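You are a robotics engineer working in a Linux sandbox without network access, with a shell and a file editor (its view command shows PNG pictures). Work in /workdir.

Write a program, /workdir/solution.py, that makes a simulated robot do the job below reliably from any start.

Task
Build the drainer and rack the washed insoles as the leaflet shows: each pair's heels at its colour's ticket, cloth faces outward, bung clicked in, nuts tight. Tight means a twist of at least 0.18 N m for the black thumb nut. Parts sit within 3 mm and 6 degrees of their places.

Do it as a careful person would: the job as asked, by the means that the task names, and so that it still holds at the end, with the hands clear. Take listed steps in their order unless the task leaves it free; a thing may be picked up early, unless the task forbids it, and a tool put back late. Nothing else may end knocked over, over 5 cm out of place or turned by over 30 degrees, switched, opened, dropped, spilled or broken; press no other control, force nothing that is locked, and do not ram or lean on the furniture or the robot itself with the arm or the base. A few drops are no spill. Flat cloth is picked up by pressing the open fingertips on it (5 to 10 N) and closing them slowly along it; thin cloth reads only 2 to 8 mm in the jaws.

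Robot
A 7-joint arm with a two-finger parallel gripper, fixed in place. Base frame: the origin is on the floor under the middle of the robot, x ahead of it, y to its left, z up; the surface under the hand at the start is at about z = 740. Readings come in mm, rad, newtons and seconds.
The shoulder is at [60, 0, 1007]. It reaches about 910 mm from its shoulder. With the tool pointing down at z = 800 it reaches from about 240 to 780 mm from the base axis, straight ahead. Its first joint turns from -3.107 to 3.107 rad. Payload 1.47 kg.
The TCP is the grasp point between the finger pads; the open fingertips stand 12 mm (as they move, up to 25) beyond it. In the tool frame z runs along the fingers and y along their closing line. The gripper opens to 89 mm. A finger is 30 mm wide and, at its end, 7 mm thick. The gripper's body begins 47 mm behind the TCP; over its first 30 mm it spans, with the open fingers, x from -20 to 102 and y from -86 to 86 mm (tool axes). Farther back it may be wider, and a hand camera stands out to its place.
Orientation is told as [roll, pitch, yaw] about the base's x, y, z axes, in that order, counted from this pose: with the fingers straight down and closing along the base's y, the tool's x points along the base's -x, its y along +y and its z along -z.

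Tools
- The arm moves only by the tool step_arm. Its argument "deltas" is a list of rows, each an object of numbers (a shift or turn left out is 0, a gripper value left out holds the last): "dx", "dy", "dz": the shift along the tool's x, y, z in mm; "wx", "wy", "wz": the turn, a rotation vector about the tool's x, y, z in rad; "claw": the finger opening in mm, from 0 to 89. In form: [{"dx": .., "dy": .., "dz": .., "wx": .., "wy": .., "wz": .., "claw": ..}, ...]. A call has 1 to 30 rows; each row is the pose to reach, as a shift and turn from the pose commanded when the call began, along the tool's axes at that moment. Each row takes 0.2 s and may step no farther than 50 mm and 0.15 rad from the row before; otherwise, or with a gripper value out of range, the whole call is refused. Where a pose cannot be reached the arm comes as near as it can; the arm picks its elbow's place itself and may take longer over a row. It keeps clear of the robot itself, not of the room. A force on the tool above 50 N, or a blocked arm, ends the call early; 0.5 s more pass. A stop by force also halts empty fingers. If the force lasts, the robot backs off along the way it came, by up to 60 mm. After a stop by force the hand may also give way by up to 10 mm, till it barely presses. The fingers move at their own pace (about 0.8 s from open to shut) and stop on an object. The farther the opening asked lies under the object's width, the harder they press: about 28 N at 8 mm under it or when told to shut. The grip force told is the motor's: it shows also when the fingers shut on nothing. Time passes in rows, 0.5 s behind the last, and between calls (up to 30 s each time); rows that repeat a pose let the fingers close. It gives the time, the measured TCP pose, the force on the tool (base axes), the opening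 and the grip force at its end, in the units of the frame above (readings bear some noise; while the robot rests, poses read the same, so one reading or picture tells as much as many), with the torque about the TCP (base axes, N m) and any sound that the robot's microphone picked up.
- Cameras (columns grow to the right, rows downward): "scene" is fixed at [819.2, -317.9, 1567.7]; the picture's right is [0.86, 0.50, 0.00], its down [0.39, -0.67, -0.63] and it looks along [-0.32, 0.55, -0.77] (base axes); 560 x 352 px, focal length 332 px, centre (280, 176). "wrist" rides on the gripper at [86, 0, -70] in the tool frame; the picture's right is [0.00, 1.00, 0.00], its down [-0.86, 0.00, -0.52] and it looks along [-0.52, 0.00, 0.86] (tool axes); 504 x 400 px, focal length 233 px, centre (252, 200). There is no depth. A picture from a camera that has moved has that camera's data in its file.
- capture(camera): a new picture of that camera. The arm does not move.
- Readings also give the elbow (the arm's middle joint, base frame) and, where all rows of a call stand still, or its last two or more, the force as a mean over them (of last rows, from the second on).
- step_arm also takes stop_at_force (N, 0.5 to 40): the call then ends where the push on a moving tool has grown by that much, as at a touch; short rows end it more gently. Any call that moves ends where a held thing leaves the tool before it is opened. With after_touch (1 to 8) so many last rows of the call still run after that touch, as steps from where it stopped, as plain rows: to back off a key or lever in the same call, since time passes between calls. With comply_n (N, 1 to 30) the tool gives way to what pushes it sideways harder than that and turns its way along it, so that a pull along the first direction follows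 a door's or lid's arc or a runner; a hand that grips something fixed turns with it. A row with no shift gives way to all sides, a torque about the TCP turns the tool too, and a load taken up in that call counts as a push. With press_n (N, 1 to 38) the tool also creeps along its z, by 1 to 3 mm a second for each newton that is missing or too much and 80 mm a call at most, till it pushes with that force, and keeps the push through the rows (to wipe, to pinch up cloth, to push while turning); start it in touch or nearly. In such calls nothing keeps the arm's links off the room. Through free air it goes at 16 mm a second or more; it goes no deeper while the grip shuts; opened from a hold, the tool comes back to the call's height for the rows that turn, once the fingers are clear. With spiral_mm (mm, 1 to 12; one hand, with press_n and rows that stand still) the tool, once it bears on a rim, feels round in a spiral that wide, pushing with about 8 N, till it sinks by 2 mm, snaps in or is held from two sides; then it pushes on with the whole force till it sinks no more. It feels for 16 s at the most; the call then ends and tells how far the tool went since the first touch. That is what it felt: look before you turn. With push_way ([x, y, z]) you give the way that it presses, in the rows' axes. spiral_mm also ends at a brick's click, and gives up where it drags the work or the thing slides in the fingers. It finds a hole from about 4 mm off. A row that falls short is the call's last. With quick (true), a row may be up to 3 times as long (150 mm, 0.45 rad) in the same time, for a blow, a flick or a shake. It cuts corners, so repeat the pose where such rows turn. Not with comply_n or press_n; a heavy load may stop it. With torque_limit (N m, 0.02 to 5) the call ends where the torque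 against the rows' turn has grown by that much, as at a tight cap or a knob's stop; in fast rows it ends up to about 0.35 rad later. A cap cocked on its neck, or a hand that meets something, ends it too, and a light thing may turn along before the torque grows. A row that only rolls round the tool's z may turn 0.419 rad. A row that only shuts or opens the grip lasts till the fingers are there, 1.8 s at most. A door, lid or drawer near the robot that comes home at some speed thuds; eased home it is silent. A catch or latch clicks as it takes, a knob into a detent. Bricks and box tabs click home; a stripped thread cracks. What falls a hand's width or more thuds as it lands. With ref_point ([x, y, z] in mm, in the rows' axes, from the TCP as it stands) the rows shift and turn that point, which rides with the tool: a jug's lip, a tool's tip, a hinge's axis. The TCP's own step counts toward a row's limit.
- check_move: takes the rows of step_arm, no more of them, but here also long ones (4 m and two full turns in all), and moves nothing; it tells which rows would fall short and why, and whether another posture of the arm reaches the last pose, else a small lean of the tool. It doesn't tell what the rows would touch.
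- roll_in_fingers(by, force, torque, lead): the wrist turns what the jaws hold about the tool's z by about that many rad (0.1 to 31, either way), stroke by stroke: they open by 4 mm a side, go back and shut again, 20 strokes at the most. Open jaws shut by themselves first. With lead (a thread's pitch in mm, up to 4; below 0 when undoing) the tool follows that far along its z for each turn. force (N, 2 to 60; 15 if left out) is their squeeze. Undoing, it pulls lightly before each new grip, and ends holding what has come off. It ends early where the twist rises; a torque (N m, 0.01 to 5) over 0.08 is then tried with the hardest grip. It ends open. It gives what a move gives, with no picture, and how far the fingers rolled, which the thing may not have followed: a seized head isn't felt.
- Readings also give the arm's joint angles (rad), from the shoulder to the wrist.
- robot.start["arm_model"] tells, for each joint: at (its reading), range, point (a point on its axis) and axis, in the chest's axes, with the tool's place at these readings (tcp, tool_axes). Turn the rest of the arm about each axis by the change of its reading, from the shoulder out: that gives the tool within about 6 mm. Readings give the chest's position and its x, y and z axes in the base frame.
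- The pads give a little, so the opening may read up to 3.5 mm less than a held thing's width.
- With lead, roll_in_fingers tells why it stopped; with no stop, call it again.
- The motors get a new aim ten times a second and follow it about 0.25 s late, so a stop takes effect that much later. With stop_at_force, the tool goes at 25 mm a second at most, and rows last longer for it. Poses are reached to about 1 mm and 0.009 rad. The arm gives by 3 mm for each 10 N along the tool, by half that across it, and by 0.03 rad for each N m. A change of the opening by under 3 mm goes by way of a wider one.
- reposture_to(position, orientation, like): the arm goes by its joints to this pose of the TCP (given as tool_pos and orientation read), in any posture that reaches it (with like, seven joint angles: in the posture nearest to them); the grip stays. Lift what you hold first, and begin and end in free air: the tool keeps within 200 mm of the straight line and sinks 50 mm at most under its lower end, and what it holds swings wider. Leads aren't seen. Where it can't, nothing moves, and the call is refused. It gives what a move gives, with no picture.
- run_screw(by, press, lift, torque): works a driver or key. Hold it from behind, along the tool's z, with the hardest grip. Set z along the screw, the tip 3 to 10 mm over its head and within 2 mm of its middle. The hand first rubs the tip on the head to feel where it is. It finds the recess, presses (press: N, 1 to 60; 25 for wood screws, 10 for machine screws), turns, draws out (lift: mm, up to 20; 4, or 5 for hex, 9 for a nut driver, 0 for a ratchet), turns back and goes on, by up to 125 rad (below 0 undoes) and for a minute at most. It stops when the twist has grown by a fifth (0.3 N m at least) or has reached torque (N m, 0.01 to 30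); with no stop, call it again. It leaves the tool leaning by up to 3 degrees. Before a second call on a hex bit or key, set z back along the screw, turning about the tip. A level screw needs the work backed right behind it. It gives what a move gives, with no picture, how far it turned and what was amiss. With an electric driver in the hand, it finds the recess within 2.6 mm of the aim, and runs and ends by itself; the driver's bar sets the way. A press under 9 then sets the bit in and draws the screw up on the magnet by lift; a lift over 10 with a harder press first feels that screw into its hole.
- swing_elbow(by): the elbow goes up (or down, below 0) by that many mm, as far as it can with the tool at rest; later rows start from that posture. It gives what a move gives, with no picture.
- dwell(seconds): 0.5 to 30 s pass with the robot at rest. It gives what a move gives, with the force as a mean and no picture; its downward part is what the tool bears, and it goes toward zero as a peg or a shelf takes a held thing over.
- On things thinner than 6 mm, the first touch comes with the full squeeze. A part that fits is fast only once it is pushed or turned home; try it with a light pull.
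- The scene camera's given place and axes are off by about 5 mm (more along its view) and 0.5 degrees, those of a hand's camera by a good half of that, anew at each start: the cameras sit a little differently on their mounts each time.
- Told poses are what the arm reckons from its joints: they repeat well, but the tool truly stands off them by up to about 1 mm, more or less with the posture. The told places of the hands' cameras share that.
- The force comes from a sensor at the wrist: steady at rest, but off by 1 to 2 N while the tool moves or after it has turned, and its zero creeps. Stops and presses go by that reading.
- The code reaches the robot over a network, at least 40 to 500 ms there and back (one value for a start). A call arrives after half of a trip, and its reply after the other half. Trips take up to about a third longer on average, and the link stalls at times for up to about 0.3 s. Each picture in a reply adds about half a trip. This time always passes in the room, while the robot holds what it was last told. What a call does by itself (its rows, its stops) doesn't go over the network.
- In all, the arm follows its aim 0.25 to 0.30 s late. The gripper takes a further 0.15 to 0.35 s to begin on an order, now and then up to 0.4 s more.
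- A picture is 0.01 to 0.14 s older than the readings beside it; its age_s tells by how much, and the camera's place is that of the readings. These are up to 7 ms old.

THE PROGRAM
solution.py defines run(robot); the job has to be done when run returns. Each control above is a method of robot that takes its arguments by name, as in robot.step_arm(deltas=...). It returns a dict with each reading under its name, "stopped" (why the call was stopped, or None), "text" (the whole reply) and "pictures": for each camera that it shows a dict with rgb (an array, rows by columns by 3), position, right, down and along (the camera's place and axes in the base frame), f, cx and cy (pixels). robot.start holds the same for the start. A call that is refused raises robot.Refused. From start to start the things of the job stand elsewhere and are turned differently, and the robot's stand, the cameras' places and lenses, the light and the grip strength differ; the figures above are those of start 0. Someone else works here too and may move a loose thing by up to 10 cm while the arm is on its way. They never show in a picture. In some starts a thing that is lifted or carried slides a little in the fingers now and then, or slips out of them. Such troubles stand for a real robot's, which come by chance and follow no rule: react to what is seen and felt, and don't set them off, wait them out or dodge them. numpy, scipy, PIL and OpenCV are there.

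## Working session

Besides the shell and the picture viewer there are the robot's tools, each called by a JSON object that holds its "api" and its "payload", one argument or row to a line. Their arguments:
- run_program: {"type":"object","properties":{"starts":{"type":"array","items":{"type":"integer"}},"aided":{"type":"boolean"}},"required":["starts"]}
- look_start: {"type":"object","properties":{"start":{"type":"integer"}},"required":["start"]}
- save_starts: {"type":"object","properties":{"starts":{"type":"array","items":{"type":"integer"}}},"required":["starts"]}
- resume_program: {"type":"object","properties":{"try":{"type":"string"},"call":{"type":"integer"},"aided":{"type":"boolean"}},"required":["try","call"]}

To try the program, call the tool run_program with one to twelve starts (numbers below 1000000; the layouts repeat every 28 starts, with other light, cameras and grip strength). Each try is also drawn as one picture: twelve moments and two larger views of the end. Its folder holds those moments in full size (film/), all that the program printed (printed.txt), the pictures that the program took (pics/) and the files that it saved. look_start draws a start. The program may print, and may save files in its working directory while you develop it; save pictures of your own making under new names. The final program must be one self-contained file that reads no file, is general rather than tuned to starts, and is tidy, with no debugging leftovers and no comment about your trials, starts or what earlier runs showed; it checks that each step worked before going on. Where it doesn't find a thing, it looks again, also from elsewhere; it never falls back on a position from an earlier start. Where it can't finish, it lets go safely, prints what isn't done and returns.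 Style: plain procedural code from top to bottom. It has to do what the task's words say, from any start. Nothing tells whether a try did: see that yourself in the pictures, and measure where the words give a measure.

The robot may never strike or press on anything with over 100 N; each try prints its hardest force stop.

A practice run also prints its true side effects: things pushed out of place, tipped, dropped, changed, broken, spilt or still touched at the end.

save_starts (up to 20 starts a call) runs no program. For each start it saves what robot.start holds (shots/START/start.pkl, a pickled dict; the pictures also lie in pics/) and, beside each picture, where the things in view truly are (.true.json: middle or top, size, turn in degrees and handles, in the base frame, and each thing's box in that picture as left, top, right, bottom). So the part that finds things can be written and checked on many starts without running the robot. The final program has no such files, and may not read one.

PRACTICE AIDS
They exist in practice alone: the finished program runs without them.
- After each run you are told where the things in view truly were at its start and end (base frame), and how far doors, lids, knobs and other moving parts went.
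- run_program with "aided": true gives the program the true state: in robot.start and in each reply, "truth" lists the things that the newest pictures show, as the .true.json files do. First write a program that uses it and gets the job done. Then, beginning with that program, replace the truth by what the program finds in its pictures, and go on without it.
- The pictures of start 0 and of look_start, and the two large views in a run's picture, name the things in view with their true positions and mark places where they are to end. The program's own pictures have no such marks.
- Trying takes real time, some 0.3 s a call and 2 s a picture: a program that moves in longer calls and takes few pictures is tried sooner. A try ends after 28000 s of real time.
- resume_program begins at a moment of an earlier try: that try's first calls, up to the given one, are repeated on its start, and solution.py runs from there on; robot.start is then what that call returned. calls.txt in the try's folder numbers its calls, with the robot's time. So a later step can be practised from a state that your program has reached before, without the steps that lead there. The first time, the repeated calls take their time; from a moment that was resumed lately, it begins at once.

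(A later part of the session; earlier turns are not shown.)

```bash
cd /workdir && cat src/e_arm.py src/f_plan.py src/g_job.py; cat src/dev.py 2>/dev/null || cat dev.py; cat L
```

```text
# ---------------------------------------------------------------- moving the arm

def bearing_of(point):
    return np.arctan2(point[1] - SHOULDER[1], point[0] - SHOULDER[0])


def tool_at(point, heading, pitch=0.0):
    """The tool at a point, its camera toward the heading and its fingers pitched that way."""
    return pose(*point, heading) @ DOWN @ twist(turn=(0, pitch, 0))


def posture(tool):
    """For a tool pose with the elbow up: the joint angles, the arm's stretch and points along its outer links."""
    axis = tool[:3, 2]
    flange = tool[:3, 3] - 246.8 * axis - SHOULDER
    forearm = unit(flange)
    for _ in range(8):
        link = unit(forearm - axis * (forearm @ axis))
        wrist = flange - 76 * link
        swing = np.arctan2(wrist[1], wrist[0])
        bend = np.arccos(np.clip((wrist @ wrist - 297.7 ** 2 - 351.2 ** 2) / (2 * 297.7 * 351.2), -1, 1))
        upper = np.arctan2(norm(wrist[:2]), wrist[2]) - np.arctan2(351.2 * np.sin(bend), 297.7 + 351.2 * np.cos(bend))
        outward, up = np.array([np.cos(swing), np.sin(swing), 0]), np.array([0, 0, 1.0])
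        forearm = np.sin(upper + bend + 0.2225) * outward + np.cos(upper + bend + 0.2225) * up
    across, hinge = np.cross(up, outward), np.cross(link, axis)
    joints = [swing, upper - 0.1773, 0, bend + 0.3998, np.arctan2(np.cross(across, hinge) @ forearm, across @ hinge),
              np.arccos(np.clip(forearm @ axis, -1, 1)), np.arctan2(-hinge @ tool[:3, 0], link @ tool[:3, 0])]
    elbow = 297.7 * (np.sin(upper) * outward + np.cos(upper) * up)
    links = np.vstack([np.linspace(flange + 70 * axis, flange, 3), np.linspace(wrist, elbow, 7)]) + SHOULDER
    return np.array(joints), norm(wrist), links


def strain(tool):
    """How awkward a tool pose is for the arm; infinite where it is out of reach."""
    joints, stretch, links = posture(tool)
    folded = norm((links[3] - SHOULDER)[:2]) < 95 or abs(joints[0] - bearing_of(tool[:3, 3])) > 1
    if not 165 < stretch < 641 or not 0.2 < joints[5] < 2.9 or abs(joints[6]) > 2.95 or folded:
        return np.inf
    return (max(stretch - 620, 0) / 25) ** 2 + 0.02 * abs(joints[6]) + 0.1 * abs(joints[4])


def within_reach(tool):
    """The pose drawn toward the shoulder's axis as far as the arm's length asks."""
    inward = pose(*(-4 * unit((tool[:3, 3] - SHOULDER)[:2])))
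    for _ in range(100):
        if posture(tool)[1] < 641:
            break
        tool = inward @ tool
    return tool


def note(reply):
    tool = twist(reply['tool_pos'], Rotation.from_euler('xyz', reply['orientation']).as_rotvec())
    STATE.update(tool=tool @ pose(yaw=np.pi) @ DOWN, opening=reply['gripper_width'], force=np.array(reply['ft_force']),
                 torque=np.array(reply['wrist_torque']), joints=np.array(reply['joint angles']))
    dev_note(reply) #DEV
    return reply


def line_to(goal, pace):
    """Poses in even steps of at most pace (mm) from the commanded pose to the goal."""
    whole = inv(STATE['aim']) @ goal
    count = int(max(norm(whole[:3, 3]) / pace, norm(turn_of(whole)) / 0.14)) + 1
    return [STATE['aim'] @ twist(whole[:3, 3] * part, turn_of(whole) * part) for part in np.arange(1, count + 1) / count]


def follow(path, claw=None, **options):
    """Run the tool through the poses and keep track of the pose commanded."""
    for first in range(0, len(path), 30):
        poses = path[first:first + 30]
        steps = [inv(STATE['aim']) @ frame for frame in poses]
        rows = [dict(zip(('dx', 'dy', 'dz', 'wx', 'wy', 'wz'), map(float, (*step[:3, 3], *turn_of(step)))),
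                     **({} if claw is None else dict(claw=float(claw)))) for step in steps]
        reply = note(STATE['robot'].step_arm(deltas=rows, **options))
        STATE['aim'] = poses[-1].copy()
        lag = inv(STATE['aim']) @ STATE['tool']
        if reply['stopped'] or 'press_n' in options or norm(lag[:3, 3]) > 15:
            axis = STATE['tool'][:3, 2]
            STATE['aim'] = (STATE['tool'] if norm(turn_of(lag)) > 0.03 else STATE['aim']).copy()
            STATE['aim'][:3, 3] = STATE['tool'][:3, 3] - 0.15 * (STATE['force'] + axis * (STATE['force'] @ axis))
            break
    return reply


def move(goal, pace=45.0, **options):
    """Move in a straight line through free air."""
    reply = follow(line_to(goal, pace), **options)
    if reply['stopped'] or norm(STATE['tool'][:3, 3] - goal[:3, 3]) > 6:
        raise RuntimeError(f"a move fell short ({reply['stopped']})")


def feel(goal, force):
    """Move toward the goal till the push grows by the force; tell whether it did."""
    return bool(follow(line_to(goal, 4.0), stop_at_force=force)['stopped'])


def settle(goal, points, tolerance=0.3):
    """Trim the pose till the given points (tool frame) stand over their goals."""
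    for _ in range(4):
        error = apply(goal, points) - apply(STATE['tool'], points)
        dev('  settle', error.ravel()) #DEV
        if norm(error[:, :2], axis=1).max() < tolerance and abs(error[:, 2]).max() < 1:
            break
        lag = inv(STATE['tool']) @ goal
        follow([STATE['aim'] @ twist(0.8 * lag[:3, 3], 0.8 * turn_of(lag))])


def set_claw(opening):
    follow([STATE['aim']], claw=np.clip(opening, 0, 89))


def swing_to(goal):
    """Go by the joints, with the elbow up; a wide swing goes in two."""
    turn = bearing_of(goal[:3, 3]) - bearing_of(STATE['aim'][:3, 3])
    if abs(turn) > 1.0:
        swing_to(pose(*SHOULDER, -turn / 2) @ pose(*-SHOULDER) @ goal)
    angles = Rotation.from_matrix((goal @ DOWN @ pose(yaw=np.pi))[:3, :3]).as_euler('xyz')
    reply = note(STATE['robot'].reposture_to(position=goal[:3, 3].tolist(), orientation=angles.tolist(),
                                             like=posture(goal)[0].tolist()))
    STATE['aim'] = STATE['tool'] if reply['stopped'] else goal
    if reply['stopped']:
        raise RuntimeError(f"a swing was stopped ({reply['stopped']})")


def way_up(tool, hang):
    """Poses from the tool's up to where something that hangs so far below it clears the rods."""
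    rise = max(STATE['table'] + ROD_TOP + 40 + hang - tool[2, 3], 0)
    return [within_reach(raised(tool, height)) for height in np.linspace(0, rise, int(np.ceil(rise / 36)) + 1)]


def hang_of(tool):
    held = STATE['held']
    return 30 if held is None else max(30, tool[2, 3] - apply(tool @ STATE['in_hand'], held['points'])[:, 2].min())


def climb():
    path = way_up(STATE['aim'], hang_of(STATE['aim']))[1:]
    if path and follow(path)['stopped']:
        raise RuntimeError('the way up was stopped')


def travel(goal):
    """Go up, over everything and down to the goal."""
    climb()
    path = way_up(goal, hang_of(goal))[::-1]
    swing_to(path[0])
    if path[1:] and follow(path[1:])['stopped']:
        raise RuntimeError('the way down was stopped')


def look():
    picture = STATE['robot'].capture(camera='wrist')['pictures']['wrist']
    if STATE['held'] is not None:
        STATE['held']['pose'] = STATE['tool'] @ STATE['in_hand']
    dev_look() #DEV
    return view_of(picture, STATE['tool'], STATE['opening'])


def look_from(tool):
    travel(within_reach(tool))
    return look()


# ---------------------------------------------------------------- choosing grips

def hand_boxes(opening):
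    """The hand as boxes in the tool frame (least corner, greatest corner); the first four are the fingers."""
    half, tip = opening / 2, fingertip(opening)
    boxes = [[(-15, side * half, low), (15, side * (half + thick), high)]
             for side in (-1, 1) for thick, low, high in ((9, tip - 24, tip), (14, tip - 45, tip - 24))]
    boxes += [[(-20, -half - 42, -100), (20, half + 42, tip - 45)], [(-38, -52, -150), (38, 52, -47)],
              [(-58, -52, -125), (-35, 52, -60)], [(35, -24, -150), (117, 24, -50)]]
    return np.sort(np.array(boxes, float), 1)


def gaps(boxes, points):
    """For each box how near the points come to it; below 0 where one is inside."""
    outside = np.maximum(boxes[:, None, 0] - points, points - boxes[:, None, 1])
    return (norm(np.maximum(outside, 0), axis=2) + np.minimum(outside.max(2), 0)).min(1, initial=99)


def obstacles_for(part):
    """Points on all the other things and on the robot's own foot."""
    foot = [np.c_[circle(75, *SHOULDER[:2]), np.full(20, z)] for z in np.arange(STATE['table'], SHOULDER[2] + 60, 20)]
    return np.vstack(foot + [apply(item['pose'], item['points']) for item in others_than(part)])


def crowding(tool, opening, obstacles):
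    """A cost for how near the hand and arm come to the obstacles and the table; infinite where they would touch."""
    boxes, local = hand_boxes(opening), apply(inv(tool), obstacles)
    near = gaps(boxes, local[np.all((local > (-80, -110, -170)) & (local < (140, 110, 45)), 1)])
    lowest = tool[2, 3] + (boxes * tool[2, :3]).min(1).sum(1) - STATE['table']
    links = posture(tool)[2]
    high = obstacles[obstacles[:, 2] > links[:, 2].min() - 80]
    body = min(near[4:].min(), lowest[4:].min() - FLOOR, links[:, 2].min() - STATE['table'] - 58,
               norm(links[:, None] - high, axis=2).min(initial=999) - 58)
    if near[:4].min() < 0.5 or lowest[:4].min() < 0.5 or body < 4:
        return np.inf
    return 0.1 * max(4 - near[:4].min(), 0) + 0.06 * max(16 - body, 0)


def visit_cost(tool, opening, obstacles, height):
    """The cost of a tool pose and of the way to it from above, which is straight up to the given height."""
    cost = strain(tool) + strain(raised(tool, height))
    worst = 0
    for frame in way_up(tool, 100) + [raised(tool, 16)] if cost < np.inf else []:
        worst = max(worst, crowding(frame, opening, obstacles) if strain(frame) < np.inf else np.inf)
        if worst == np.inf:
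            break
    return cost + worst


def grips_of(part):
    """Ways to hold a part, cheapest first: cost, the tool's pose in the part's frame, and the width gripped."""
    kind = part['kind']
    if kind == 'insole':
        top = np.array(SOLE[4:19]) * PAIRS[part['colour']] / 258
        spots = [(abs(x - 30) / 150, x, np.interp(x, *top.T) - 24, 0, 6) for x in (-75, -45, -15, 30, 45, 60, 75)]
    elif kind in ROUND:
        low, width = dict(bung=(10.5, 15), nut=(2.5, 27), post=(98, 18))[kind]
        spots = [(0, 0, low, yaw, width) for yaw in np.arange(12) * np.pi / 12]
    else:
        spots = dict(comb=[(abs(x) / 60, x, 22, 0, 14) for x in range(-84, 85, 28)],
                     handle=[(abs(x) / 60, x, 2, 0, 26) for x in range(-90, 91, 30)],
                     ticket=[(0, 0, 19, 0, 6), (1, 0, 19, np.pi / 2, 24)])[kind]
    grips = []
    for (cost, x, low, yaw, width), flip, pitch in itertools.product(spots, (0, np.pi), np.arange(-6, 8) * 0.14):
        # A pitched finger meets a low part near its lower corner, and a tall one with its middle.
        corner = 7 * np.clip(pitch / 0.4, -1, 1) if kind != 'insole' else 0
        anchor = pose(x, 0, low + (15 - abs(corner)) * abs(np.sin(pitch)), yaw + flip)
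        frame = anchor @ DOWN @ twist(turn=(0, pitch, 0)) @ pose(corner, 0, -fingertip(width))
        grips.append((cost + 1.5 * abs(pitch), frame, width))
    return sorted(grips, key=lambda grip: grip[0])


def turns_of(part):
    """The turns about its upright that leave a part the same."""
    count = 24 if part['kind'] in ROUND else 1 if part['kind'] == 'insole' else 2
    return [pose(yaw=2 * np.pi * i / count) for i in range(count)]


def choose_grip(part, target, height):
    """The cheapest grip that serves both where the part is and at the target: grip, width, opening and turn."""
    obstacles, best, arrivals = obstacles_for(part), (np.inf, None), {}
    for cost, grip, width in grips_of(part):
        tool = part['pose'] @ grip
        if cost >= best[0] or abs(tool[2, 1]) > 0.12 or cost + 2 * strain(tool) >= best[0]:
            continue
        if gaps(hand_boxes(width)[5:], apply(inv(grip), part['points'])).min() < 5:
            continue
        taking, opening = min((visit_cost(tool, width + play, obstacles, FREEING.get(part['kind'], 20)) - play / 200,
                               width + play) for play in (10, 20))
        if cost + taking >= best[0]:
            continue
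        for turn in turns_of(part):
            key = tuple(np.round(turn @ grip, 3).ravel())
            if key not in arrivals:
                arrivals[key] = visit_cost(target @ turn @ grip, width + 10, obstacles, height)
            if cost + taking + arrivals[key] < best[0]:
                best = (cost + taking + arrivals[key], (grip, width, opening, turn))
    dev(' plan', best[0], best[1] and (best[1][0][:3, 3], np.arcsin(best[1][0][2, 0]), best[1][2])) #DEV
    return best[1]


# ---------------------------------------------------------------- the first look round

def first_of(kind):
    return next(item for item in THINGS if item['kind'] == kind)


def sweep(bearings, radius, height, pitch):
    return [look_from(tool_at((*(SHOULDER[:2] + radius * np.array([np.cos(bearing), np.sin(bearing)])),
                               STATE['table'] + height), bearing, pitch)) for bearing in bearings]


def find(kind, views):
    """Add a thing of this kind to the known ones, looking again from elsewhere where the views don't show it."""
    item, ahead = model(kind), STATE['ahead']
    centre = SHOULDER + 400 * np.array([np.cos(ahead), np.sin(ahead), 0])
    for radius in (380, 560, None):
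        score = search(item, views, centre, 760)
        dev('found', kind, score, show(item['pose'])) #DEV
        if score > 0.12:
            THINGS.append(item)
            return item
        if radius:
            views += sweep(ahead + np.linspace(-1.4, 1.2, 6), radius, 330, 0.5)
    raise RuntimeError(f'no {kind} was found')


def calibrate(pan, views):
    """Find how the camera sits on the hand from views of the pan with the hand turned all round."""
    centre, bearing, close = pan['pose'][:3, 3], bearing_of(pan['pose'][:3, 3]), []
    for heading in bearing + np.array([2.2, 0.75, -0.75, -2.2]):
        close.append(look_from(tool_at(centre + (70 * np.cos(heading), 70 * np.sin(heading), 240), heading)))
    fit(pan, close, (6, 4))
    for heading in bearing + np.array([-2.36, -0.79, 0.79, 2.36]):
        close.append(look_from(tool_at(pan['pose'][:3, 3] + (0, 0, 145), heading)))
    fit(pan, close, (6,))
    score = fit(pan, close + best_views(pan, views), (6, 4, 2, 1.5), (30, 30, 0.1, 1e-4, 1e-4, 0.3),
                mount_slack=(3, 3, 3, 0.006, 0.006, 0.006))
    STATE['table'] = pan['pose'][2, 3]
    pan['pose'] = pose(*pan['pose'][:3, 3], yaw_of(pan['pose']))
    dev('calibrated', score, show(pan['pose']), STATE['mount'][:3, 3]) #DEV


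def survey():
    """Find every thing of the job."""
    STATE['ahead'] = ahead = bearing_of(STATE['tool'][:3, 3])
    views = sweep(ahead + np.linspace(-0.9, 0.7, 5), 470, 390, 0.45)
    balance_colours(views)
    pan = find('pan', views)
    STATE['ahead'] = ahead = bearing_of(pan['pose'][:3, 3])
    views += sweep(ahead + np.array([-0.65, -0.2, 0.25]), 520, 340, 0.8)
    calibrate(pan, views)
    for kind in ('leaflet', 'tub', 'stand'):
        holder = find(kind, views)
    THINGS.extend(dict(model('post'), pose=holder['pose'] @ pose(x, 0, 10), base=holder) for x in (-30, 30))
    for kind in ('strip', 'handle', 'bung', 'block', 'comb', 'comb', 'nut', 'nut'):
        find(kind, views)
    bung, block, tub, strip = map(first_of, ('bung', 'block', 'tub', 'strip'))
    if norm(bung['pose'][:2, 3] - block['pose'][:2, 3]) < 15:
        bung.update(pose=raised(block['pose'], 7), base=block)
    close = [look_from(tub['pose'] @ tool_at((-60, y, 240), 0, 0.35)) for y in (150, 0, -150)]
    fit(tub, close, (3, 2))
    for insole in sort_by_colour('insole', tub, [pose(0, y, 8) for y in range(-98, 99, 28)], list(PAIRS) * 2, close):
        score = fit(insole, close, (4, 2), IN_SLOT, insole['pose'])
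        insole['cloth'] = cloth_side(insole, close)
        dev('insole', insole['colour'], score, insole['cloth'], show(insole['pose'])) #DEV
    centre = strip['pose'][:3, 3]
    close = [look_from(tool_at(centre + (0, 0, 240), bearing_of(centre)))]
    fit(strip, close, (3, 2))
    tickets = sort_by_colour('ticket', strip, [pose(x, 0, 4) for x in (-66, -22, 22, 66)], list(PAIRS), close)
    dev('tickets', [(t['colour'], show(t['pose'])) for t in tickets], np.sort(STATE['costs'][:, :, 0])[:, :2].ravel()) #DEV


# ---------------------------------------------------------------- taking and setting parts

def pick(part, target):
    grip, width, opening, turn = choose_grip(part, target, ENTRY[part['kind']] + 10)
    top = apply(part['pose'], part['points'])[:, 2].max()
    tool = part['pose'] @ grip
    clear = top + 6 - (tool[2, 3] + (hand_boxes(opening)[:4] * tool[2, :3]).min(1).sum(1).min())
    set_claw(opening)
    view = look_from(raised(tool, clear + (60 if part['kind'] in ('comb', 'handle', 'insole') else 25)))
    before = part['pose'] #DEV
    if part['kind'] == 'insole':
        score = fit(part, [view], (6, 3, 2), IN_SLOT, part['pose'])
    else:
        score = fit(part, [view], (6, 3, 2))
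    dev(' seen', score, (inv(before) @ part['pose'])[:3, 3], turn_of(inv(before) @ part['pose']) * 57.3); dev_draw(view, [part]) #DEV
    tool = part['pose'] @ grip
    move(raised(tool, clear))
    if feel(tool, 6):
        raise RuntimeError('the fingers met something')
    settle(tool, [(0, 0, 15)], 0.4)
    before = STATE['tool']
    set_claw(0)
    dev(' gripped', STATE['opening'], STATE['force'], (inv(before) @ STATE['tool'])[:3, 3]) #DEV
    lag = inv(tool) @ STATE['tool']
    part['base'] = None
    STATE.update(held=part, width=width, in_hand=inv(grip @ twist(lag[:3, 3] * (1, 0, 1), turn_of(lag) * (0, 1, 0))))
    move(raised(STATE['aim'], FREEING.get(part['kind'], 20)), 12)
    dev(' lifted', STATE['opening'], STATE['force']) #DEV
    return turn


def put(part, seat):
    pan, kind = first_of('pan'), part['kind']
    entry = ENTRY[kind]
    view = look_from(raised(pan['pose'] @ seat @ inv(STATE['in_hand']), entry + 30))
    axes = STATE['tool'] @ pose(z=12)
    before = part['pose'] #DEV
    score = fit(part, [view], (4, 2), IN_HAND, axes)
    change = inv(axes) @ part['pose'] @ inv(before) @ axes #DEV
    dev(' in hand', score, change[:3, 3], turn_of(change) * 57.3, 'origin', part['pose'][:3, 3] - before[:3, 3]) #DEV
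    before = pan['pose'] #DEV
    score = fit(pan, [view], (5, 3, 1.5))
    dev(' pan', score, show(pan['pose'])); dev_draw(view, [part, pan]) #DEV
    goal = pan['pose'] @ seat @ inv(STATE['in_hand'])
    span = dict(comb=115, handle=ROD_X, insole=60).get(kind, 0)
    move(raised(goal, entry + 3))
    settle(raised(goal, entry + 3), apply(STATE['in_hand'], lattice({-span, span}, [0], [0])), 0.8 if kind == 'insole' else 0.3)
    feel(raised(STATE['aim'], -entry - 7), 4)
    left = (inv(pan['pose'] @ seat) @ STATE['tool'] @ STATE['in_hand'])[:3, 3]
    dev(' felt', left, STATE['force'], STATE['torque']) #DEV
    if left[2] > 3 or kind == 'bung':
        reply = follow([STATE['aim']] * 5, press_n=dict(bung=30).get(kind, 5), spiral_mm=3, push_way=(-STATE['aim'][2, :3]).tolist())
        left = (inv(pan['pose'] @ seat) @ STATE['tool'] @ STATE['in_hand'])[:3, 3]
        dev(' spiral', left, STATE['force'], STATE['torque']) #DEV
        if left[2] > 3 and kind != 'nut':
            feel(raised(STATE['aim'], -left[2] - 2), 4)
    if kind == 'nut':
        for _ in range(8):
            reply = note(STATE['robot'].roll_in_fingers(by=12, torque=0.3, lead=1.25))
            left = (inv(pan['pose'] @ seat) @ STATE['tool'] @ STATE['in_hand'])[:3, 3]
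            dev(' roll', left, STATE['force'], STATE['torque']); dev_draw(look(), [part]) #DEV
            if reply['stopped'] or left[2] < -1:
                break
        STATE['aim'] = STATE['tool']
    part.update(pose=pan['pose'] @ seat, base=pan)
    STATE['held'] = None
    set_claw(STATE['width'] + 10)
    move(raised(STATE['aim'], 30), 15)
    move(within_reach(raised(STATE['aim'], 50)))
    view = look()
    score = fit(pan, [view], (5, 3, 1.5))
    dev(' pan after', score, show(pan['pose'])) #DEV
    score = fit(part, [view], (5, 3, 2), (3, 1, 3, 0.03, 0.03, 0.03), part['pose'])
    dev(' placed', score, (inv(pan['pose'] @ seat) @ part['pose'])[:3, 3], turn_of(inv(pan['pose'] @ seat) @ part['pose']) * 57.3); dev_draw(view, [part, pan]) #DEV
    part['pose'] = pan['pose'] @ seat


def steps():
    """The parts with their seats in the pan's frame, in the leaflet's order."""
    def parts(kind, colour=None):
        found = [item for item in THINGS if item['kind'] == kind and colour in (None, item['colour'])]
        return sorted(found, key=lambda item: -item.get('cloth', 0))

    order = [(first_of('bung'), pose(z=9))]
    order += zip(parts('comb'), (pose(0, 60, FLOOR), pose(0, -60, FLOOR)))
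    order += [(parts('ticket', colour)[0], pose(x, SLOT_Y, FLOOR)) for colour, x in zip(PAIRS, (-84, -28, 28, 84))]
    for colour, x in zip(PAIRS, (-84, -28, 28, 84)):
        order += zip(parts('insole', colour), [pose(x + side, 15.7, FLOOR + 14, np.pi / 2) for side in (-14, 14)])
    order += zip(parts('post'), (pose(-ROD_X, 0, FLOOR), pose(ROD_X, 0, FLOOR)))
    order += [(first_of('handle'), pose(z=FLOOR + 135))]
    order += zip(parts('nut'), (pose(-ROD_X, 0, FLOOR + 147), pose(ROD_X, 0, FLOOR + 147)))
    return order


def run(robot):
    THINGS.clear()
    STATE.update(robot=robot, table=740.0, gain=np.ones(3), held=None)
    note(robot.start)
    picture, camera = robot.start['pictures']['wrist'], np.eye(4)
    camera[:3] = np.c_[picture['right'], picture['down'], picture['along'], picture['position']]
    STATE.update(aim=STATE['tool'], mount=inv(STATE['tool']) @ twist(camera[:3, 3], turn_of(camera)))
    survey()
    for part, seat in steps():
        dev('STEP', part['colour'], part['kind'], show(part['pose'])) #DEV
        turn = pick(part, first_of('pan')['pose'] @ seat)
        put(part, seat @ turn)
    climb()


import pickle,re,time,traceback
np.set_printoptions(suppress=True,precision=2,linewidth=190)
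DEV=dict(log=[],looks=[],calls=0,t=0)
def show(f): return f'{f[0,3]:.1f} {f[1,3]:.1f} {f[2,3]:.1f} {np.degrees(yaw_of(f)):.2f}'
def fmt(a):
    if isinstance(a,(float,np.floating)): return f'{a:.2f}'
    if isinstance(a,(tuple,list)): return '('+' '.join(map(fmt,a))+')'
    return re.sub(r'\s+',' ',str(a)) if isinstance(a,np.ndarray) else str(a)
def dev(*a): DEV['log'].append(f"{DEV['calls']:4d} {len(DEV['looks']):3d} {DEV['t']:4.0f} "+' '.join(map(fmt,a)))
def dev_note(r):
    DEV['calls']+=1;DEV['t']=r['t']
    extra=[l for l in r['text'].split('\n') if l and not re.match(r'(t|tool_pos|orientation|ft_force|wrist_torque|gripper_width|grasp_force|joint angles|elbow|chest position|chest axes|mean force|joints allow)\b.*:',l)]
    if extra or r.get('stopped'): dev('    >',(str(r.get('stopped'))+' | '+' / '.join(l for l in extra if not r.get('stopped') or r['stopped'] not in l)).replace('the force on the tool changed by as much as was asked; the commanded pose now lies on the row\'s line, as far along as the tool got','TOUCH')[:400])
def dev_look():
    DEV['calls']+=1
    DEV['looks'].append(dict({k:STATE.get(k) for k in('tool','opening','mount','table','gain','in_hand','ahead','width')},held=[t is STATE['held'] for t in THINGS],things=[{k:(v if k!='base' else ([i for i,o in enumerate(THINGS) if o is v]+[None])[0]) for k,v in t.items() if k not in('solids','edges','points')} for t in THINGS]))
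def dev_draw(v,things,k=2):
    im=cv2.resize(np.uint8(np.clip(v['soft'],0,255)),None,fx=k,fy=k,interpolation=cv2.INTER_CUBIC)
    for t in things:
        e=seen_edges(v,t)
        for q,c in zip(project(v,apply(t['pose'],e[0])),e[2]): cv2.circle(im,tuple(np.int32((q+.5)*k)),1,(255,0,0) if norm(c)>105 else (0,0,255),-1)
    cv2.imwrite(f"o{len(DEV['looks']):03d}.jpg",im[:,:,::-1])
_run=run
def run(robot):
    try: _run(robot)
    except Exception as e: dev('CRASH',traceback.format_exc());print('CRASH',repr(e)[:200])
    finally:
        dev('END cpu',time.process_time());open('log.txt','w').write('\n'.join(DEV['log'])+'\n');pickle.dump(DEV['looks'],open('looks.pkl','wb'))
#!/usr/bin/env python
import sys,re
t=open(f'/workdir/runs/{sys.argv[1]}/log.txt').read()
o=''
for l in t.split('\n'):
    b=l[14:].strip()
    if 'settle' in l or 'None | joints' in l or 'None | mean' in l or 'as much as was asked' in l or re.search(r'TOUCH \| *$',l) or b.startswith(('lifted','plan')): continue
    b=re.sub(r'\[ ','[',b).replace(' ]',']').replace('-0. ','0 ')
    o+=('\n'+l[:14] if b.startswith(('STEP','CRASH','END')) else '; ')+b
for l in o.split('\n'):
    if len(sys.argv)<3 or re.search(sys.argv[2],l[:60]): print(l[:int(sys.argv[3]) if len(sys.argv)>3 else 1500])
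```

```bash
cd /workdir && cat h.py t5.py x1.py; ls runs; ls runs/010_start2 | head -20; tail -5 runs/010_start2/calls.txt | cut -c1-300
```

```text
import pickle,time,sys,glob
for f in sorted(glob.glob('/workdir/src/*.py')): exec(compile(open(f).read(),f,'exec'))
exec(open('/workdir/dev.py').read())
from u import save,grid
np.set_printoptions(suppress=True,precision=2,linewidth=190)
def T4(R,p):
    H=np.eye(4);H[:3,:3]=Rotation.from_matrix(R).as_matrix();H[:3,3]=p;return H
def load9(s):
    P,T=pickle.load(open(f'runs/009_start{s}/pics.pkl','rb'))
    THINGS.clear();STATE.update(table=740.,gain=np.ones(3))
    p=P[0];STATE['mount']=inv(T4(p['tR'],p['tp']))@T4(np.c_[p['right'],p['down'],p['along']],p['position'])
    return [view_of(p,T4(p['tR'],p['tp']),p['w']) for p in P],T
def draw(v,k=2,things=None):
    im=cv2.resize(np.uint8(np.clip(v['soft'],0,255)),None,fx=k,fy=k,interpolation=cv2.INTER_CUBIC)
    for t in things or THINGS:
        e=seen_edges(v,t)
        for q,c in zip(project(v,apply(t['pose'],e[0])),e[2]): cv2.circle(im,tuple(np.int32((q+.5)*k)),1 if k>1.5 else 0,(255,0,0) if norm(c)>105 else (0,0,255),-1)
    return im
def show(f): return f'{f[0,3]:.1f} {f[1,3]:.1f} {f[2,3]:.1f} {np.degrees(yaw_of(f)):.1f}'
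import json,os
def replay(run,n):
    """state and view at look n (1-based)"""
    L=pickle.load(open(f'runs/{run}/looks.pkl','rb'));l=L[n-1]
    F=sorted(glob.glob(f'runs/{run}/pics/*wrist.png'));f=F[n-1+len(F)-len(L)];p=json.load(open(f.replace('.png','.json')));p['rgb']=cv2.imread(f)[:,:,::-1]
    THINGS[:]=[dict(model(t['kind'],t['colour']),**t) for t in l['things']]
    for t in THINGS: t['base']=None if t['base'] is None else THINGS[t['base']]
    STATE.update({k:l[k] for k in('tool','opening','mount','table','gain','in_hand','ahead','width')},held=THINGS[l['held'].index(True)] if any(l['held']) else None,aim=l['tool'])
    v=view_of(p,l['tool'],l['opening']);v['p']=p;return v
AM=pickle.load(open('shots/0/start.pkl','rb'))['arm_model']
def fk(q):
    T=np.eye(4)
    for a,b,p,x in zip(q,AM['at'],AM['point'],AM['axis']): T=T@pose(*p)@twist(turn=unit(np.array(x))*(a-b))@pose(*-np.array(p))
    return pose(z=1007)@T@T4(np.array(AM['tool_axes']).T,AM['tcp'])
__name__='x';exec(open('t2.py').read())
for s in map(int,sys.argv[1:]):
    V,T,K=state(s);STATE['held']=None
    for i,(c,p) in enumerate(pickle.load(open(f'/tmp/i{s}.pkl','rb'))): THINGS.append(dict(model('insole',c),pose=p,cloth=(-1)**i))
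    for c,x in zip(PAIRS,(-66,-22,22,66)): THINGS.append(dict(model('ticket',c),pose=K['strip']['pose']@pose(x,0,4)))
    o=str(s);t0=time.time()
    for part,seat in steps():
        t=K['pan']['pose']@seat;g=choose_grip(part,t,ENTRY[part['kind']]+10)
        o+=f" {part['kind'][0]}"+(f"{g[0][0,3]*(part['kind'] in('comb','handle','insole')):.0f}/{np.arcsin(g[0][2,0])/.14:.0f}:{DEV['log'][-1].split()[4]}" if g else ' NONE r%.0f'%norm((part['pose'][:3,3]-SHOULDER)[:2]))
        part['pose']=t
    print(o,round(time.time()-t0),flush=True)
def survey():
    NOM=np.eye(4);NOM[:3,:3]=Rotation.from_matrix(np.array([[0,1,0],[-.856,0,-.517],[-.517,0,.856]]).T).as_matrix();NOM[:3,3]=[86,0,-70]
    r=STATE['robot']
    err=lambda g:np.round(np.r_[STATE['tool'][:3,3]-g[:3,3],turn_of(STATE['tool']@inv(g))*1000],1)
    for p,h in(((263,413,960),0),((263,413,960),2),((500,200,950),-1),((200,300,960),1),((0,600,960),1.5),((400,0,950),-1)):
        g=tool_at(p,h);travel(raised(g,30));move(g);o=[err(g)]
        for d in(.5,1.5): note(r.dwell(seconds=d));o.append(err(g))
        c=r.capture(camera='wrist')['pictures']['wrist'];C=np.eye(4);C[:3]=np.c_[c['right'],c['down'],c['along'],c['position']];D=STATE['tool']@NOM
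        dev(o,'cam',C[:3,3]-D[:3,3],np.round(turn_of(C@inv(D))*1000,1))
    g=tool_at((263,413,960),0);travel(g)
    for ax in range(2):
      o=[]
      for d in(.2,.4,.6,.8,1,1.2,1.4,1.6,1.4,1.2,1,.8,.6,.4,.2,0):
        follow([pose(*(np.eye(3)[ax]*d))@g]*2);o.append(err(g)[:2])
      dev(np.array(o).T)
    raise RuntimeError
002_start1
004_start1
005_start1
006_start1
007_start1
008_start0
008_start2
008_start3
008_start6
009_start0
009_start1
009_start10
009_start11
009_start2
009_start3
009_start4
009_start5
009_start6
009_start7
009_start8
009_start9
010_start2
010_start7
011_start2
calls.txt
film
film.png
log.txt
looks.pkl
o021.jpg
o022.jpg
o023.jpg
o024.jpg
o025.jpg
o026.jpg
o027.jpg
o028.jpg
o029.jpg
o030.jpg
o031.jpg
o032.jpg
o033.jpg
o034.jpg
o035.jpg
364 613.9 s step_arm
365 617.0 s step_arm
366 618.7 s step_arm
367 621.0 s step_arm
368 622.8 s step_arm
```

View /workdir/start0/pics/000_scene.png

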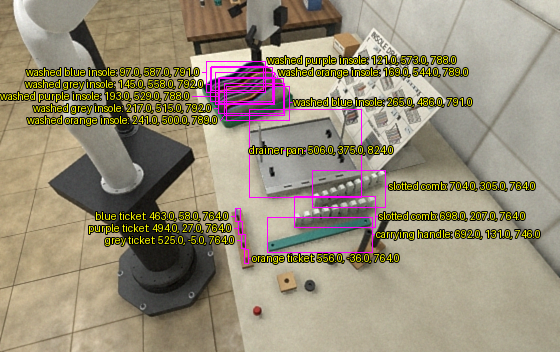

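View /workdir/runs/010_start2/film.png

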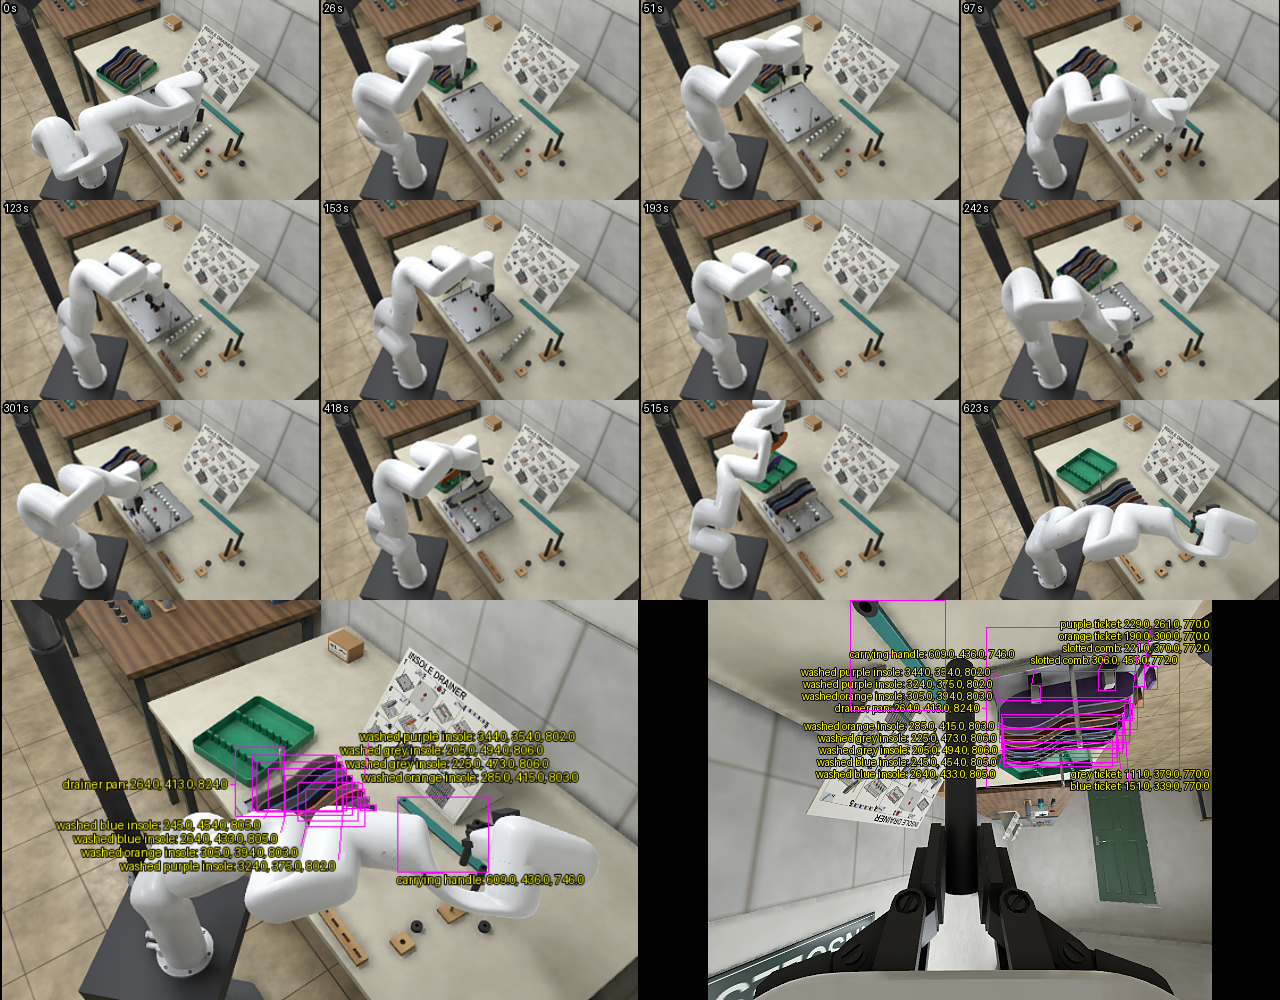

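```bash
cd /workdir && ./L 010_start2 . 520; cat t2.py | head -30
```

```text
; found pan 0.65 263.2 412.4 740.0 -45.10; calibrated 0.74 263.4 412.8 739.9 -45.28 [87.34 -1.13 -72.55]; found leaflet 0.29 499.6 622.4 739.9 42.92; found tub 0.42 38.1 682.5 739.9 60.79; found stand 0.49 664.0 225.7 739.9 41.12; found strip 0.42 394.9 107.7 739.9 133.17; found handle 0.49 609.0 436.1 739.9 138.72; found bung 0.51 557.5 218.2 739.9 172.40; found block 0.40 536.6 105.3 739.9 44.30; found comb 0.71 433.8 303.1 739.9 51.27; found comb 0.67 496.4 242.7 739.9 58.08; found nut 0.54 565.6 152.5 739.9 133
  50  20   88 STEP red bung 557.5 218.2 739.9 172.40; seen 0.61 [0.4 -0.18 -0.] [0 0. -0.]; gripped 15.60 [0.5 0.1 0.2] [0. 0 -0.1]; in hand 0.42 [-1.88 0.03 2.71] [0 0.15 -0.] origin [-0.88 -1.59 -2.71]; pan 0.59 262.8 412.9 739.9 -45.23; felt [0.01 -0.74 4.8] [0.9 0.8 -3.3] [-0.01 -0.01 0.]; > stopped in row 5: it sank and bears again, or is held from two sides; the commanded pose is now the measured one | mean force: [-1.09, -2.63, 9.74] / joints allow a turn about the tool's z of: [3.665, -3.84] / the tool went
  71  23  126 STEP white comb 433.8 303.1 739.9 51.27; seen 0.81 [-0.17 -0.34 -0.] [0 0 -0.07]; gripped 14.00 [-0.2 -0.2 0.] [-0.2 -0.09 0.1]; in hand 0.65 [-0.25 0.01 0.35] [-0.02 -0.06 0.01] origin [0.21 -0.19 -0.36]; pan 0.71 264.2 413.4 739.9 -45.27; felt [-0.47 0.72 -0.3] [0.1 -0.2 0.4] [0.01 0.04 -0.02]; pan after 0.75 263.6 412.6 739.9 -45.22; placed 0.76 [-0.5 -0.22 -0.67] [-0.12 -0.09 0.]
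  94  26  160 STEP white comb 496.4 242.7 739.9 58.08; seen 0.77 [0.06 0.03 -0.] [0 0 -0.22]; gripped 14.00 [-0.1 -0.1 -0.2] [0 0. -0.4]; in hand 0.63 [-0.47 -0.03 0.56] [-0.03 -0.05 0.05] origin [0.33 -0.37 -0.56]; pan 0.72 264.0 413.0 739.9 -45.14; felt [0.12 0.45 -0.] [-0.3 -0.6 0.3] [0.04 0.01 -0.06]; pan after 0.68 263.4 413.0 739.9 -45.19; placed 0.72 [-0.64 -0.28 -0.59] [-0.14 -0.06 0.08]
 117  29  195 STEP grey ticket 409.2 91.7 743.9 133.00; seen 0.56 [0.77 -0.21 0.] [0 0 0.53]; gripped 6.00 [0. 0. 0.2] [0.06 -0.21 0.]; in hand 0.50 [-0.49 -0.01 1.] [0. -0.07 -0.] origin [0.37 -0.38 -1.]; pan 0.66 263.4 411.9 739.9 -45.14; felt [0.73 -0.28 2.] [0.2 0.1 0.] [-0.01 0.02 0.]; pan after 0.71 263.5 412.5 739.9 -45.24; placed 0.72 [-0.19 -0.16 0.88] [-0.5 -0.36 -0.27]
 138  32  231 STEP blue ticket 349.2 156.1 743.9 133.00; seen 0.63 [0.96 0.28 -0.] [0 0 0.92]; gripped 6.00 [0.1 -0.3 -0.2] [0 0. 0.]; in hand 0.60 [-0.85 0.02 0.88] [0 -0.29 0.] origin [0.73 -0.7 -0.88]; pan 0.71 263.3 412.9 739.9 -45.16; felt [-0.03 -0.9 12.9] [-0.4 0.2 0.2] [-0.01 0. 0.]; > stopped in row 5: it sank and bears again, or is held from two sides; the commanded pose is now the measured one | mean force: [-0.77, -0.02, 3.04] / joints allow a turn about the tool's z of: [4.014, -1.92] / the tool went s
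 159  35  264 STEP orange ticket 439.2 59.5 743.9 133.00; seen 0.51 [0.22 0.29 -0.] [0. 0 -1.15]; gripped 6.00 [0.2 0.1 0.1] [0.13 -0.15 -0.]; in hand 0.52 [-0.69 -0.02 1.23] [0. 0.28 -0.] origin [0.36 -0.39 -1.22]; pan 0.73 263.0 412.9 739.9 -45.20; felt [-0.19 -0.57 1.8] [0. -0.1 0.3] [0.04 0.01 0.]; pan after 0.74 263.3 412.8 739.9 -45.21; placed 0.66 [-0.06 -0.19 1.14] [-0.13 -0.22 -0.17]
 183  38  301 STEP purple ticket 379.2 123.9 743.9 133.00; seen 0.64 [-0.23 -0.05 -0.] [0. 0. -0.54]; gripped 6.00 [0.1 -0.1 -0.1] [-0.01 -0.14 -0.1]; in hand 0.56 [-0.6 0.02 1.54] [0 0.24 0.] origin [0.35 -0.31 -1.54]; pan 0.65 262.7 412.5 739.9 -45.16; felt [0.03 -0.31 2.] [-0.5 -0.2 0.6] [0.02 -0.03 0.]; pan after 0.70 263.7 412.9 739.9 -45.20; placed 0.75 [0.27 0.19 0.66] [0.06 -0.11 -0.01]
 202  41  329 STEP grey insole 76.5 661.0 747.9 60.66; seen 0.81 [-0.16 -0.07 -0.] [0.08 0. -0.06]; gripped 5.60 [-0.3 -0.1 0.3] [0.01 0.17 -0.61]; in hand 0.78 [-0.15 -0.05 2.76] [0. -2.13 -0.08] origin [2.62 2.37 -4.82]; pan 0.63 263.5 413.3 739.9 -45.27; felt [0.08 -0.36 -0.1] [-0.1 0.1 0.5] [0.02 -0.03 0.]; pan after 0.59 263.2 412.7 739.9 -45.18; placed 0.75 [3.4 0.17 -3.26] [0.22 0.33 0.21]
 221  44  362 STEP grey insole 2.7 702.5 747.9 60.67; seen 0.74 [0.65 -0.65 0.] [-0.49 0. -0.06]; gripped 5.60 [-0.2 -0.1 0.1] [0.24 0.3 0.17]; in hand 0.71 [0.68 0.06 2.68] [0. -1.41 0.] origin [-0.23 -0.32 -1.72]; pan 0.78 263.9 413.6 739.9 -45.21; felt [0.49 -0.48 -0.2] [-0.1 -0.1 0.5] [0.04 -0.01 0.]; pan after 0.78 263.7 413.2 739.9 -45.25; placed 0.55 [0.81 0.24 -3.6] [0.7 0.92 0.02]
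 240  47  396 STEP blue insole 125.0 633.6 747.9 60.67; seen 0.83 [0.5 -0.44 0.] [-0.41 0. -0.11]; gripped 5.60 [0. -0.1 0.3] [-0.01 -0.08 -0.3]; in hand 0.68 [1.31 0.08 3.29] [0 -1.99 0.04] origin [-0.39 -0.47 -2.06]; pan 0.80 263.6 413.2 739.9 -45.23; felt [0.57 0. -0.1] [0. 0.3 0.2] [-0.02 0. 0.]; pan after 0.76 263.4 412.8 739.9 -45.21; placed 0.65 [0.46 0.29 -5.01] [0.24 0.68 0.2]
 259  50  427 STEP blue insole -45.8 729.6 747.9 60.68; seen 0.81 [0.88 -0.3 -0.] [0.13 0 0.05]; gripped 5.60 [0.4 -0.1 -0.3] [-0.08 0. 0.18]; in hand 0.72 [0.37 0.03 2.71] [0.03 -1.27 -0.07] origin [-0.04 -0.15 -1.77]; pan 0.69 263.5 413.3 739.9 -45.22; felt [0.1 0.49 0.46] [0. -0.1 0.7] [0. -0.03 -0.01]; pan after 0.71 263.4 412.7 739.9 -45.21; placed 0.60 [0.22 0.01 -3.31] [-0.16 0.94 0.55]
 283  53  465 STEP orange insole 26.8 689.3 747.9 60.73; seen 0.84 [-0.54 -0.77 0.] [-0.52 0. -0.03]; gripped 5.60 [-0.1 0.1 0.] [-0.15 -0.04 0.08]; in hand 0.61 [0.87 0.03 2.65] [-0.01 -0.54 0.01] origin [0.46 0.41 -2.24]; pan 0.71 263.7 413.6 739.9 -45.25; felt [0.46 -0.1 -0.08] [0.1 0.4 0.5] [-0.02 -0.01 0.]; pan after 0.74 262.9 412.3 739.9 -45.21; placed 0.53 [-0.97 0.44 -5.02] [0.22 0.37 0.17]
 302  56  497 STEP orange insole 100.7 647.5 747.9 60.70; seen 0.84 [-0.75 -0.29 0.] [-0.18 0 0.04]; gripped 5.60 [0. 0. -0.2] [-0.05 -0.09 -0.3]; in hand 0.60 [0.07 -0.04 2.64] [0 -1.83 -0.03] origin [-1.42 -1.38 -1.64]; pan 0.71 263.9 413.2 739.9 -45.20; felt [-0.05 -0.13 -0.1] [0.3 0.2 0.7] [-0.04 0.04 0.01]; pan after 0.75 263.0 412.4 739.9 -45.11; placed 0.48 [0.35 -0.55 -3.7] [0.09 0.45 -0.06]
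 321  59  529 STEP purple insole -21.3 716.2 747.9 60.64; seen 0.65 [-0.81 -0.72 0.] [-0.32 0. 0.01]; gripped 5.60 [0.1 0.2 0.3] [0.23 -0.18 -0.35]; in hand 0.66 [1.32 0.05 3.35] [0. -1.46 0.01] origin [0.4 0.35 -2.16]; pan 0.81 263.9 413.1 739.9 -45.21; felt [0.73 0.56 0.] [-0.2 0.2 0.7] [-0.02 -0.01 0.]; pan after 0.76 263.7 412.9 739.9 -45.18; placed 0.54 [0.12 0.48 -3.32] [0.18 -0.19 0.06]
 340  62  561 STEP purple insole 52.0 675.0 747.9 60.71; seen 0.50 [-0.71 -0.41 0.] [-0.05 0 0.03]; gripped 5.60 [0.3 0.1 0.1] [0.29 -0.22 -1.06]; in hand 0.68 [0.16 0.03 2.6] [0. -1.94 0.05] origin [-0.53 -0.59 -4.07]; pan 0.57 263.5 412.5 739.9 -45.20; felt [0.79 -0.26 -0.05] [0.2 0.3 0.5] [-0.04 0.02 0.01]; pan after 0.67 263.4 412.7 739.9 -45.18; placed 0.52 [-1.12 -0.35 -2.71] [0.05 -0.13 -0.08]
 359  65  598 STEP black post 641.4 206.0 749.9 41.12; seen 0.72 [0.25 -2.09 -0.] [0. 0. -0.]; gripped 17.20 [0. 0.1 0.1] [-0.06 -0.04 -0.23]
 369  66  623 CRASH Traceback (most recent call last):; on.py", line 1012, in run; robot); ^^^^^^; on.py", line 984, in run; seat @ turn); ^^^^^^^^^^^^; on.py", line 913, in put; k_from(raised(pan['pose'] @ seat @ inv(STATE['in_hand']), entry + 30)); on.py", line 702, in look_from; hin_reach(tool)); ^^^^^^^^^^^^^^^^; on.py", line 688, in travel; ath[0]); ^^^^^^^; on.py", line 658, in swing_to; ose(*SHOULDER, -turn / 2) @ pose(*-SHOULDER) @ goal); ^^^^^^^^^^^^^^^^^^^^^^^^^^^^^^^^^^^^^^^^^^^^^^^^^^^^; on.py", line 66
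 369  66  623 END cpu 32.58; 
exec(open('h.py').read())
def state(s):
    V,T=load9(s);g,STATE['mount'],th=pickle.load(open(f'/tmp/s{s}.pkl','rb'))
    for v in V:v['soft']*=g
    for k,p in th: THINGS.append(dict(model(k),pose=p))
    return V,T,{t['kind']:t for t in THINGS}
if __name__=='__main__':
 for s in map(int,sys.argv[1:]):
    V,T,K=state(s)
    fit(K['tub'],V[17:20],(5,3))
    ins=sort_by_colour('insole',K['tub'],[pose(0,y,8) for y in range(-98,99,28)],list(PAIRS)*2,V[17:20]);c=STATE['costs']
    o=f'{s} '+''.join(i['colour'][0] for i in ins)+f' {-c.min((1,2)).max():.2f} turn margin {np.min([np.ptp(c[i,c[i].min(1).argmin()]) for i in range(8)]):.2f}'
    ag=[fit(i,V[17:20],(4,2),(5,2,.01,.03,1e-5,.03),i['pose']) for i in ins]
    o+=f' ag {min(ag):.2f} cloth {np.array([cloth_side(i,V[17:20]) for i in ins])}'
    e=np.array([min((apply(inv(i['pose']),t['centre']) for t in T if i['colour']+' insole' in t['name']),key=norm) for i in ins]);o+=f' ex {e[:,0]}'
    tk=sort_by_colour('ticket',K['strip'],[pose(x,0,4) for x in (-66,-22,22,66)],list(PAIRS),best_views(K['strip'],V[1:17]))
    o+=' '+''.join(i['colour'][0] for i in tk)+f' {-STATE["costs"].min((1,2))} {max(min([norm(middle_of(i)-t["centre"]) for t in T if i["colour"]+" ticket" in t["name"]]+[99])%99 for i in tk):.1f}'
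    print(o,flush=True)
    pickle.dump([(i['colour'],i['pose']) for i in ins],open(f'/tmp/i{s}.pkl','wb'))
```

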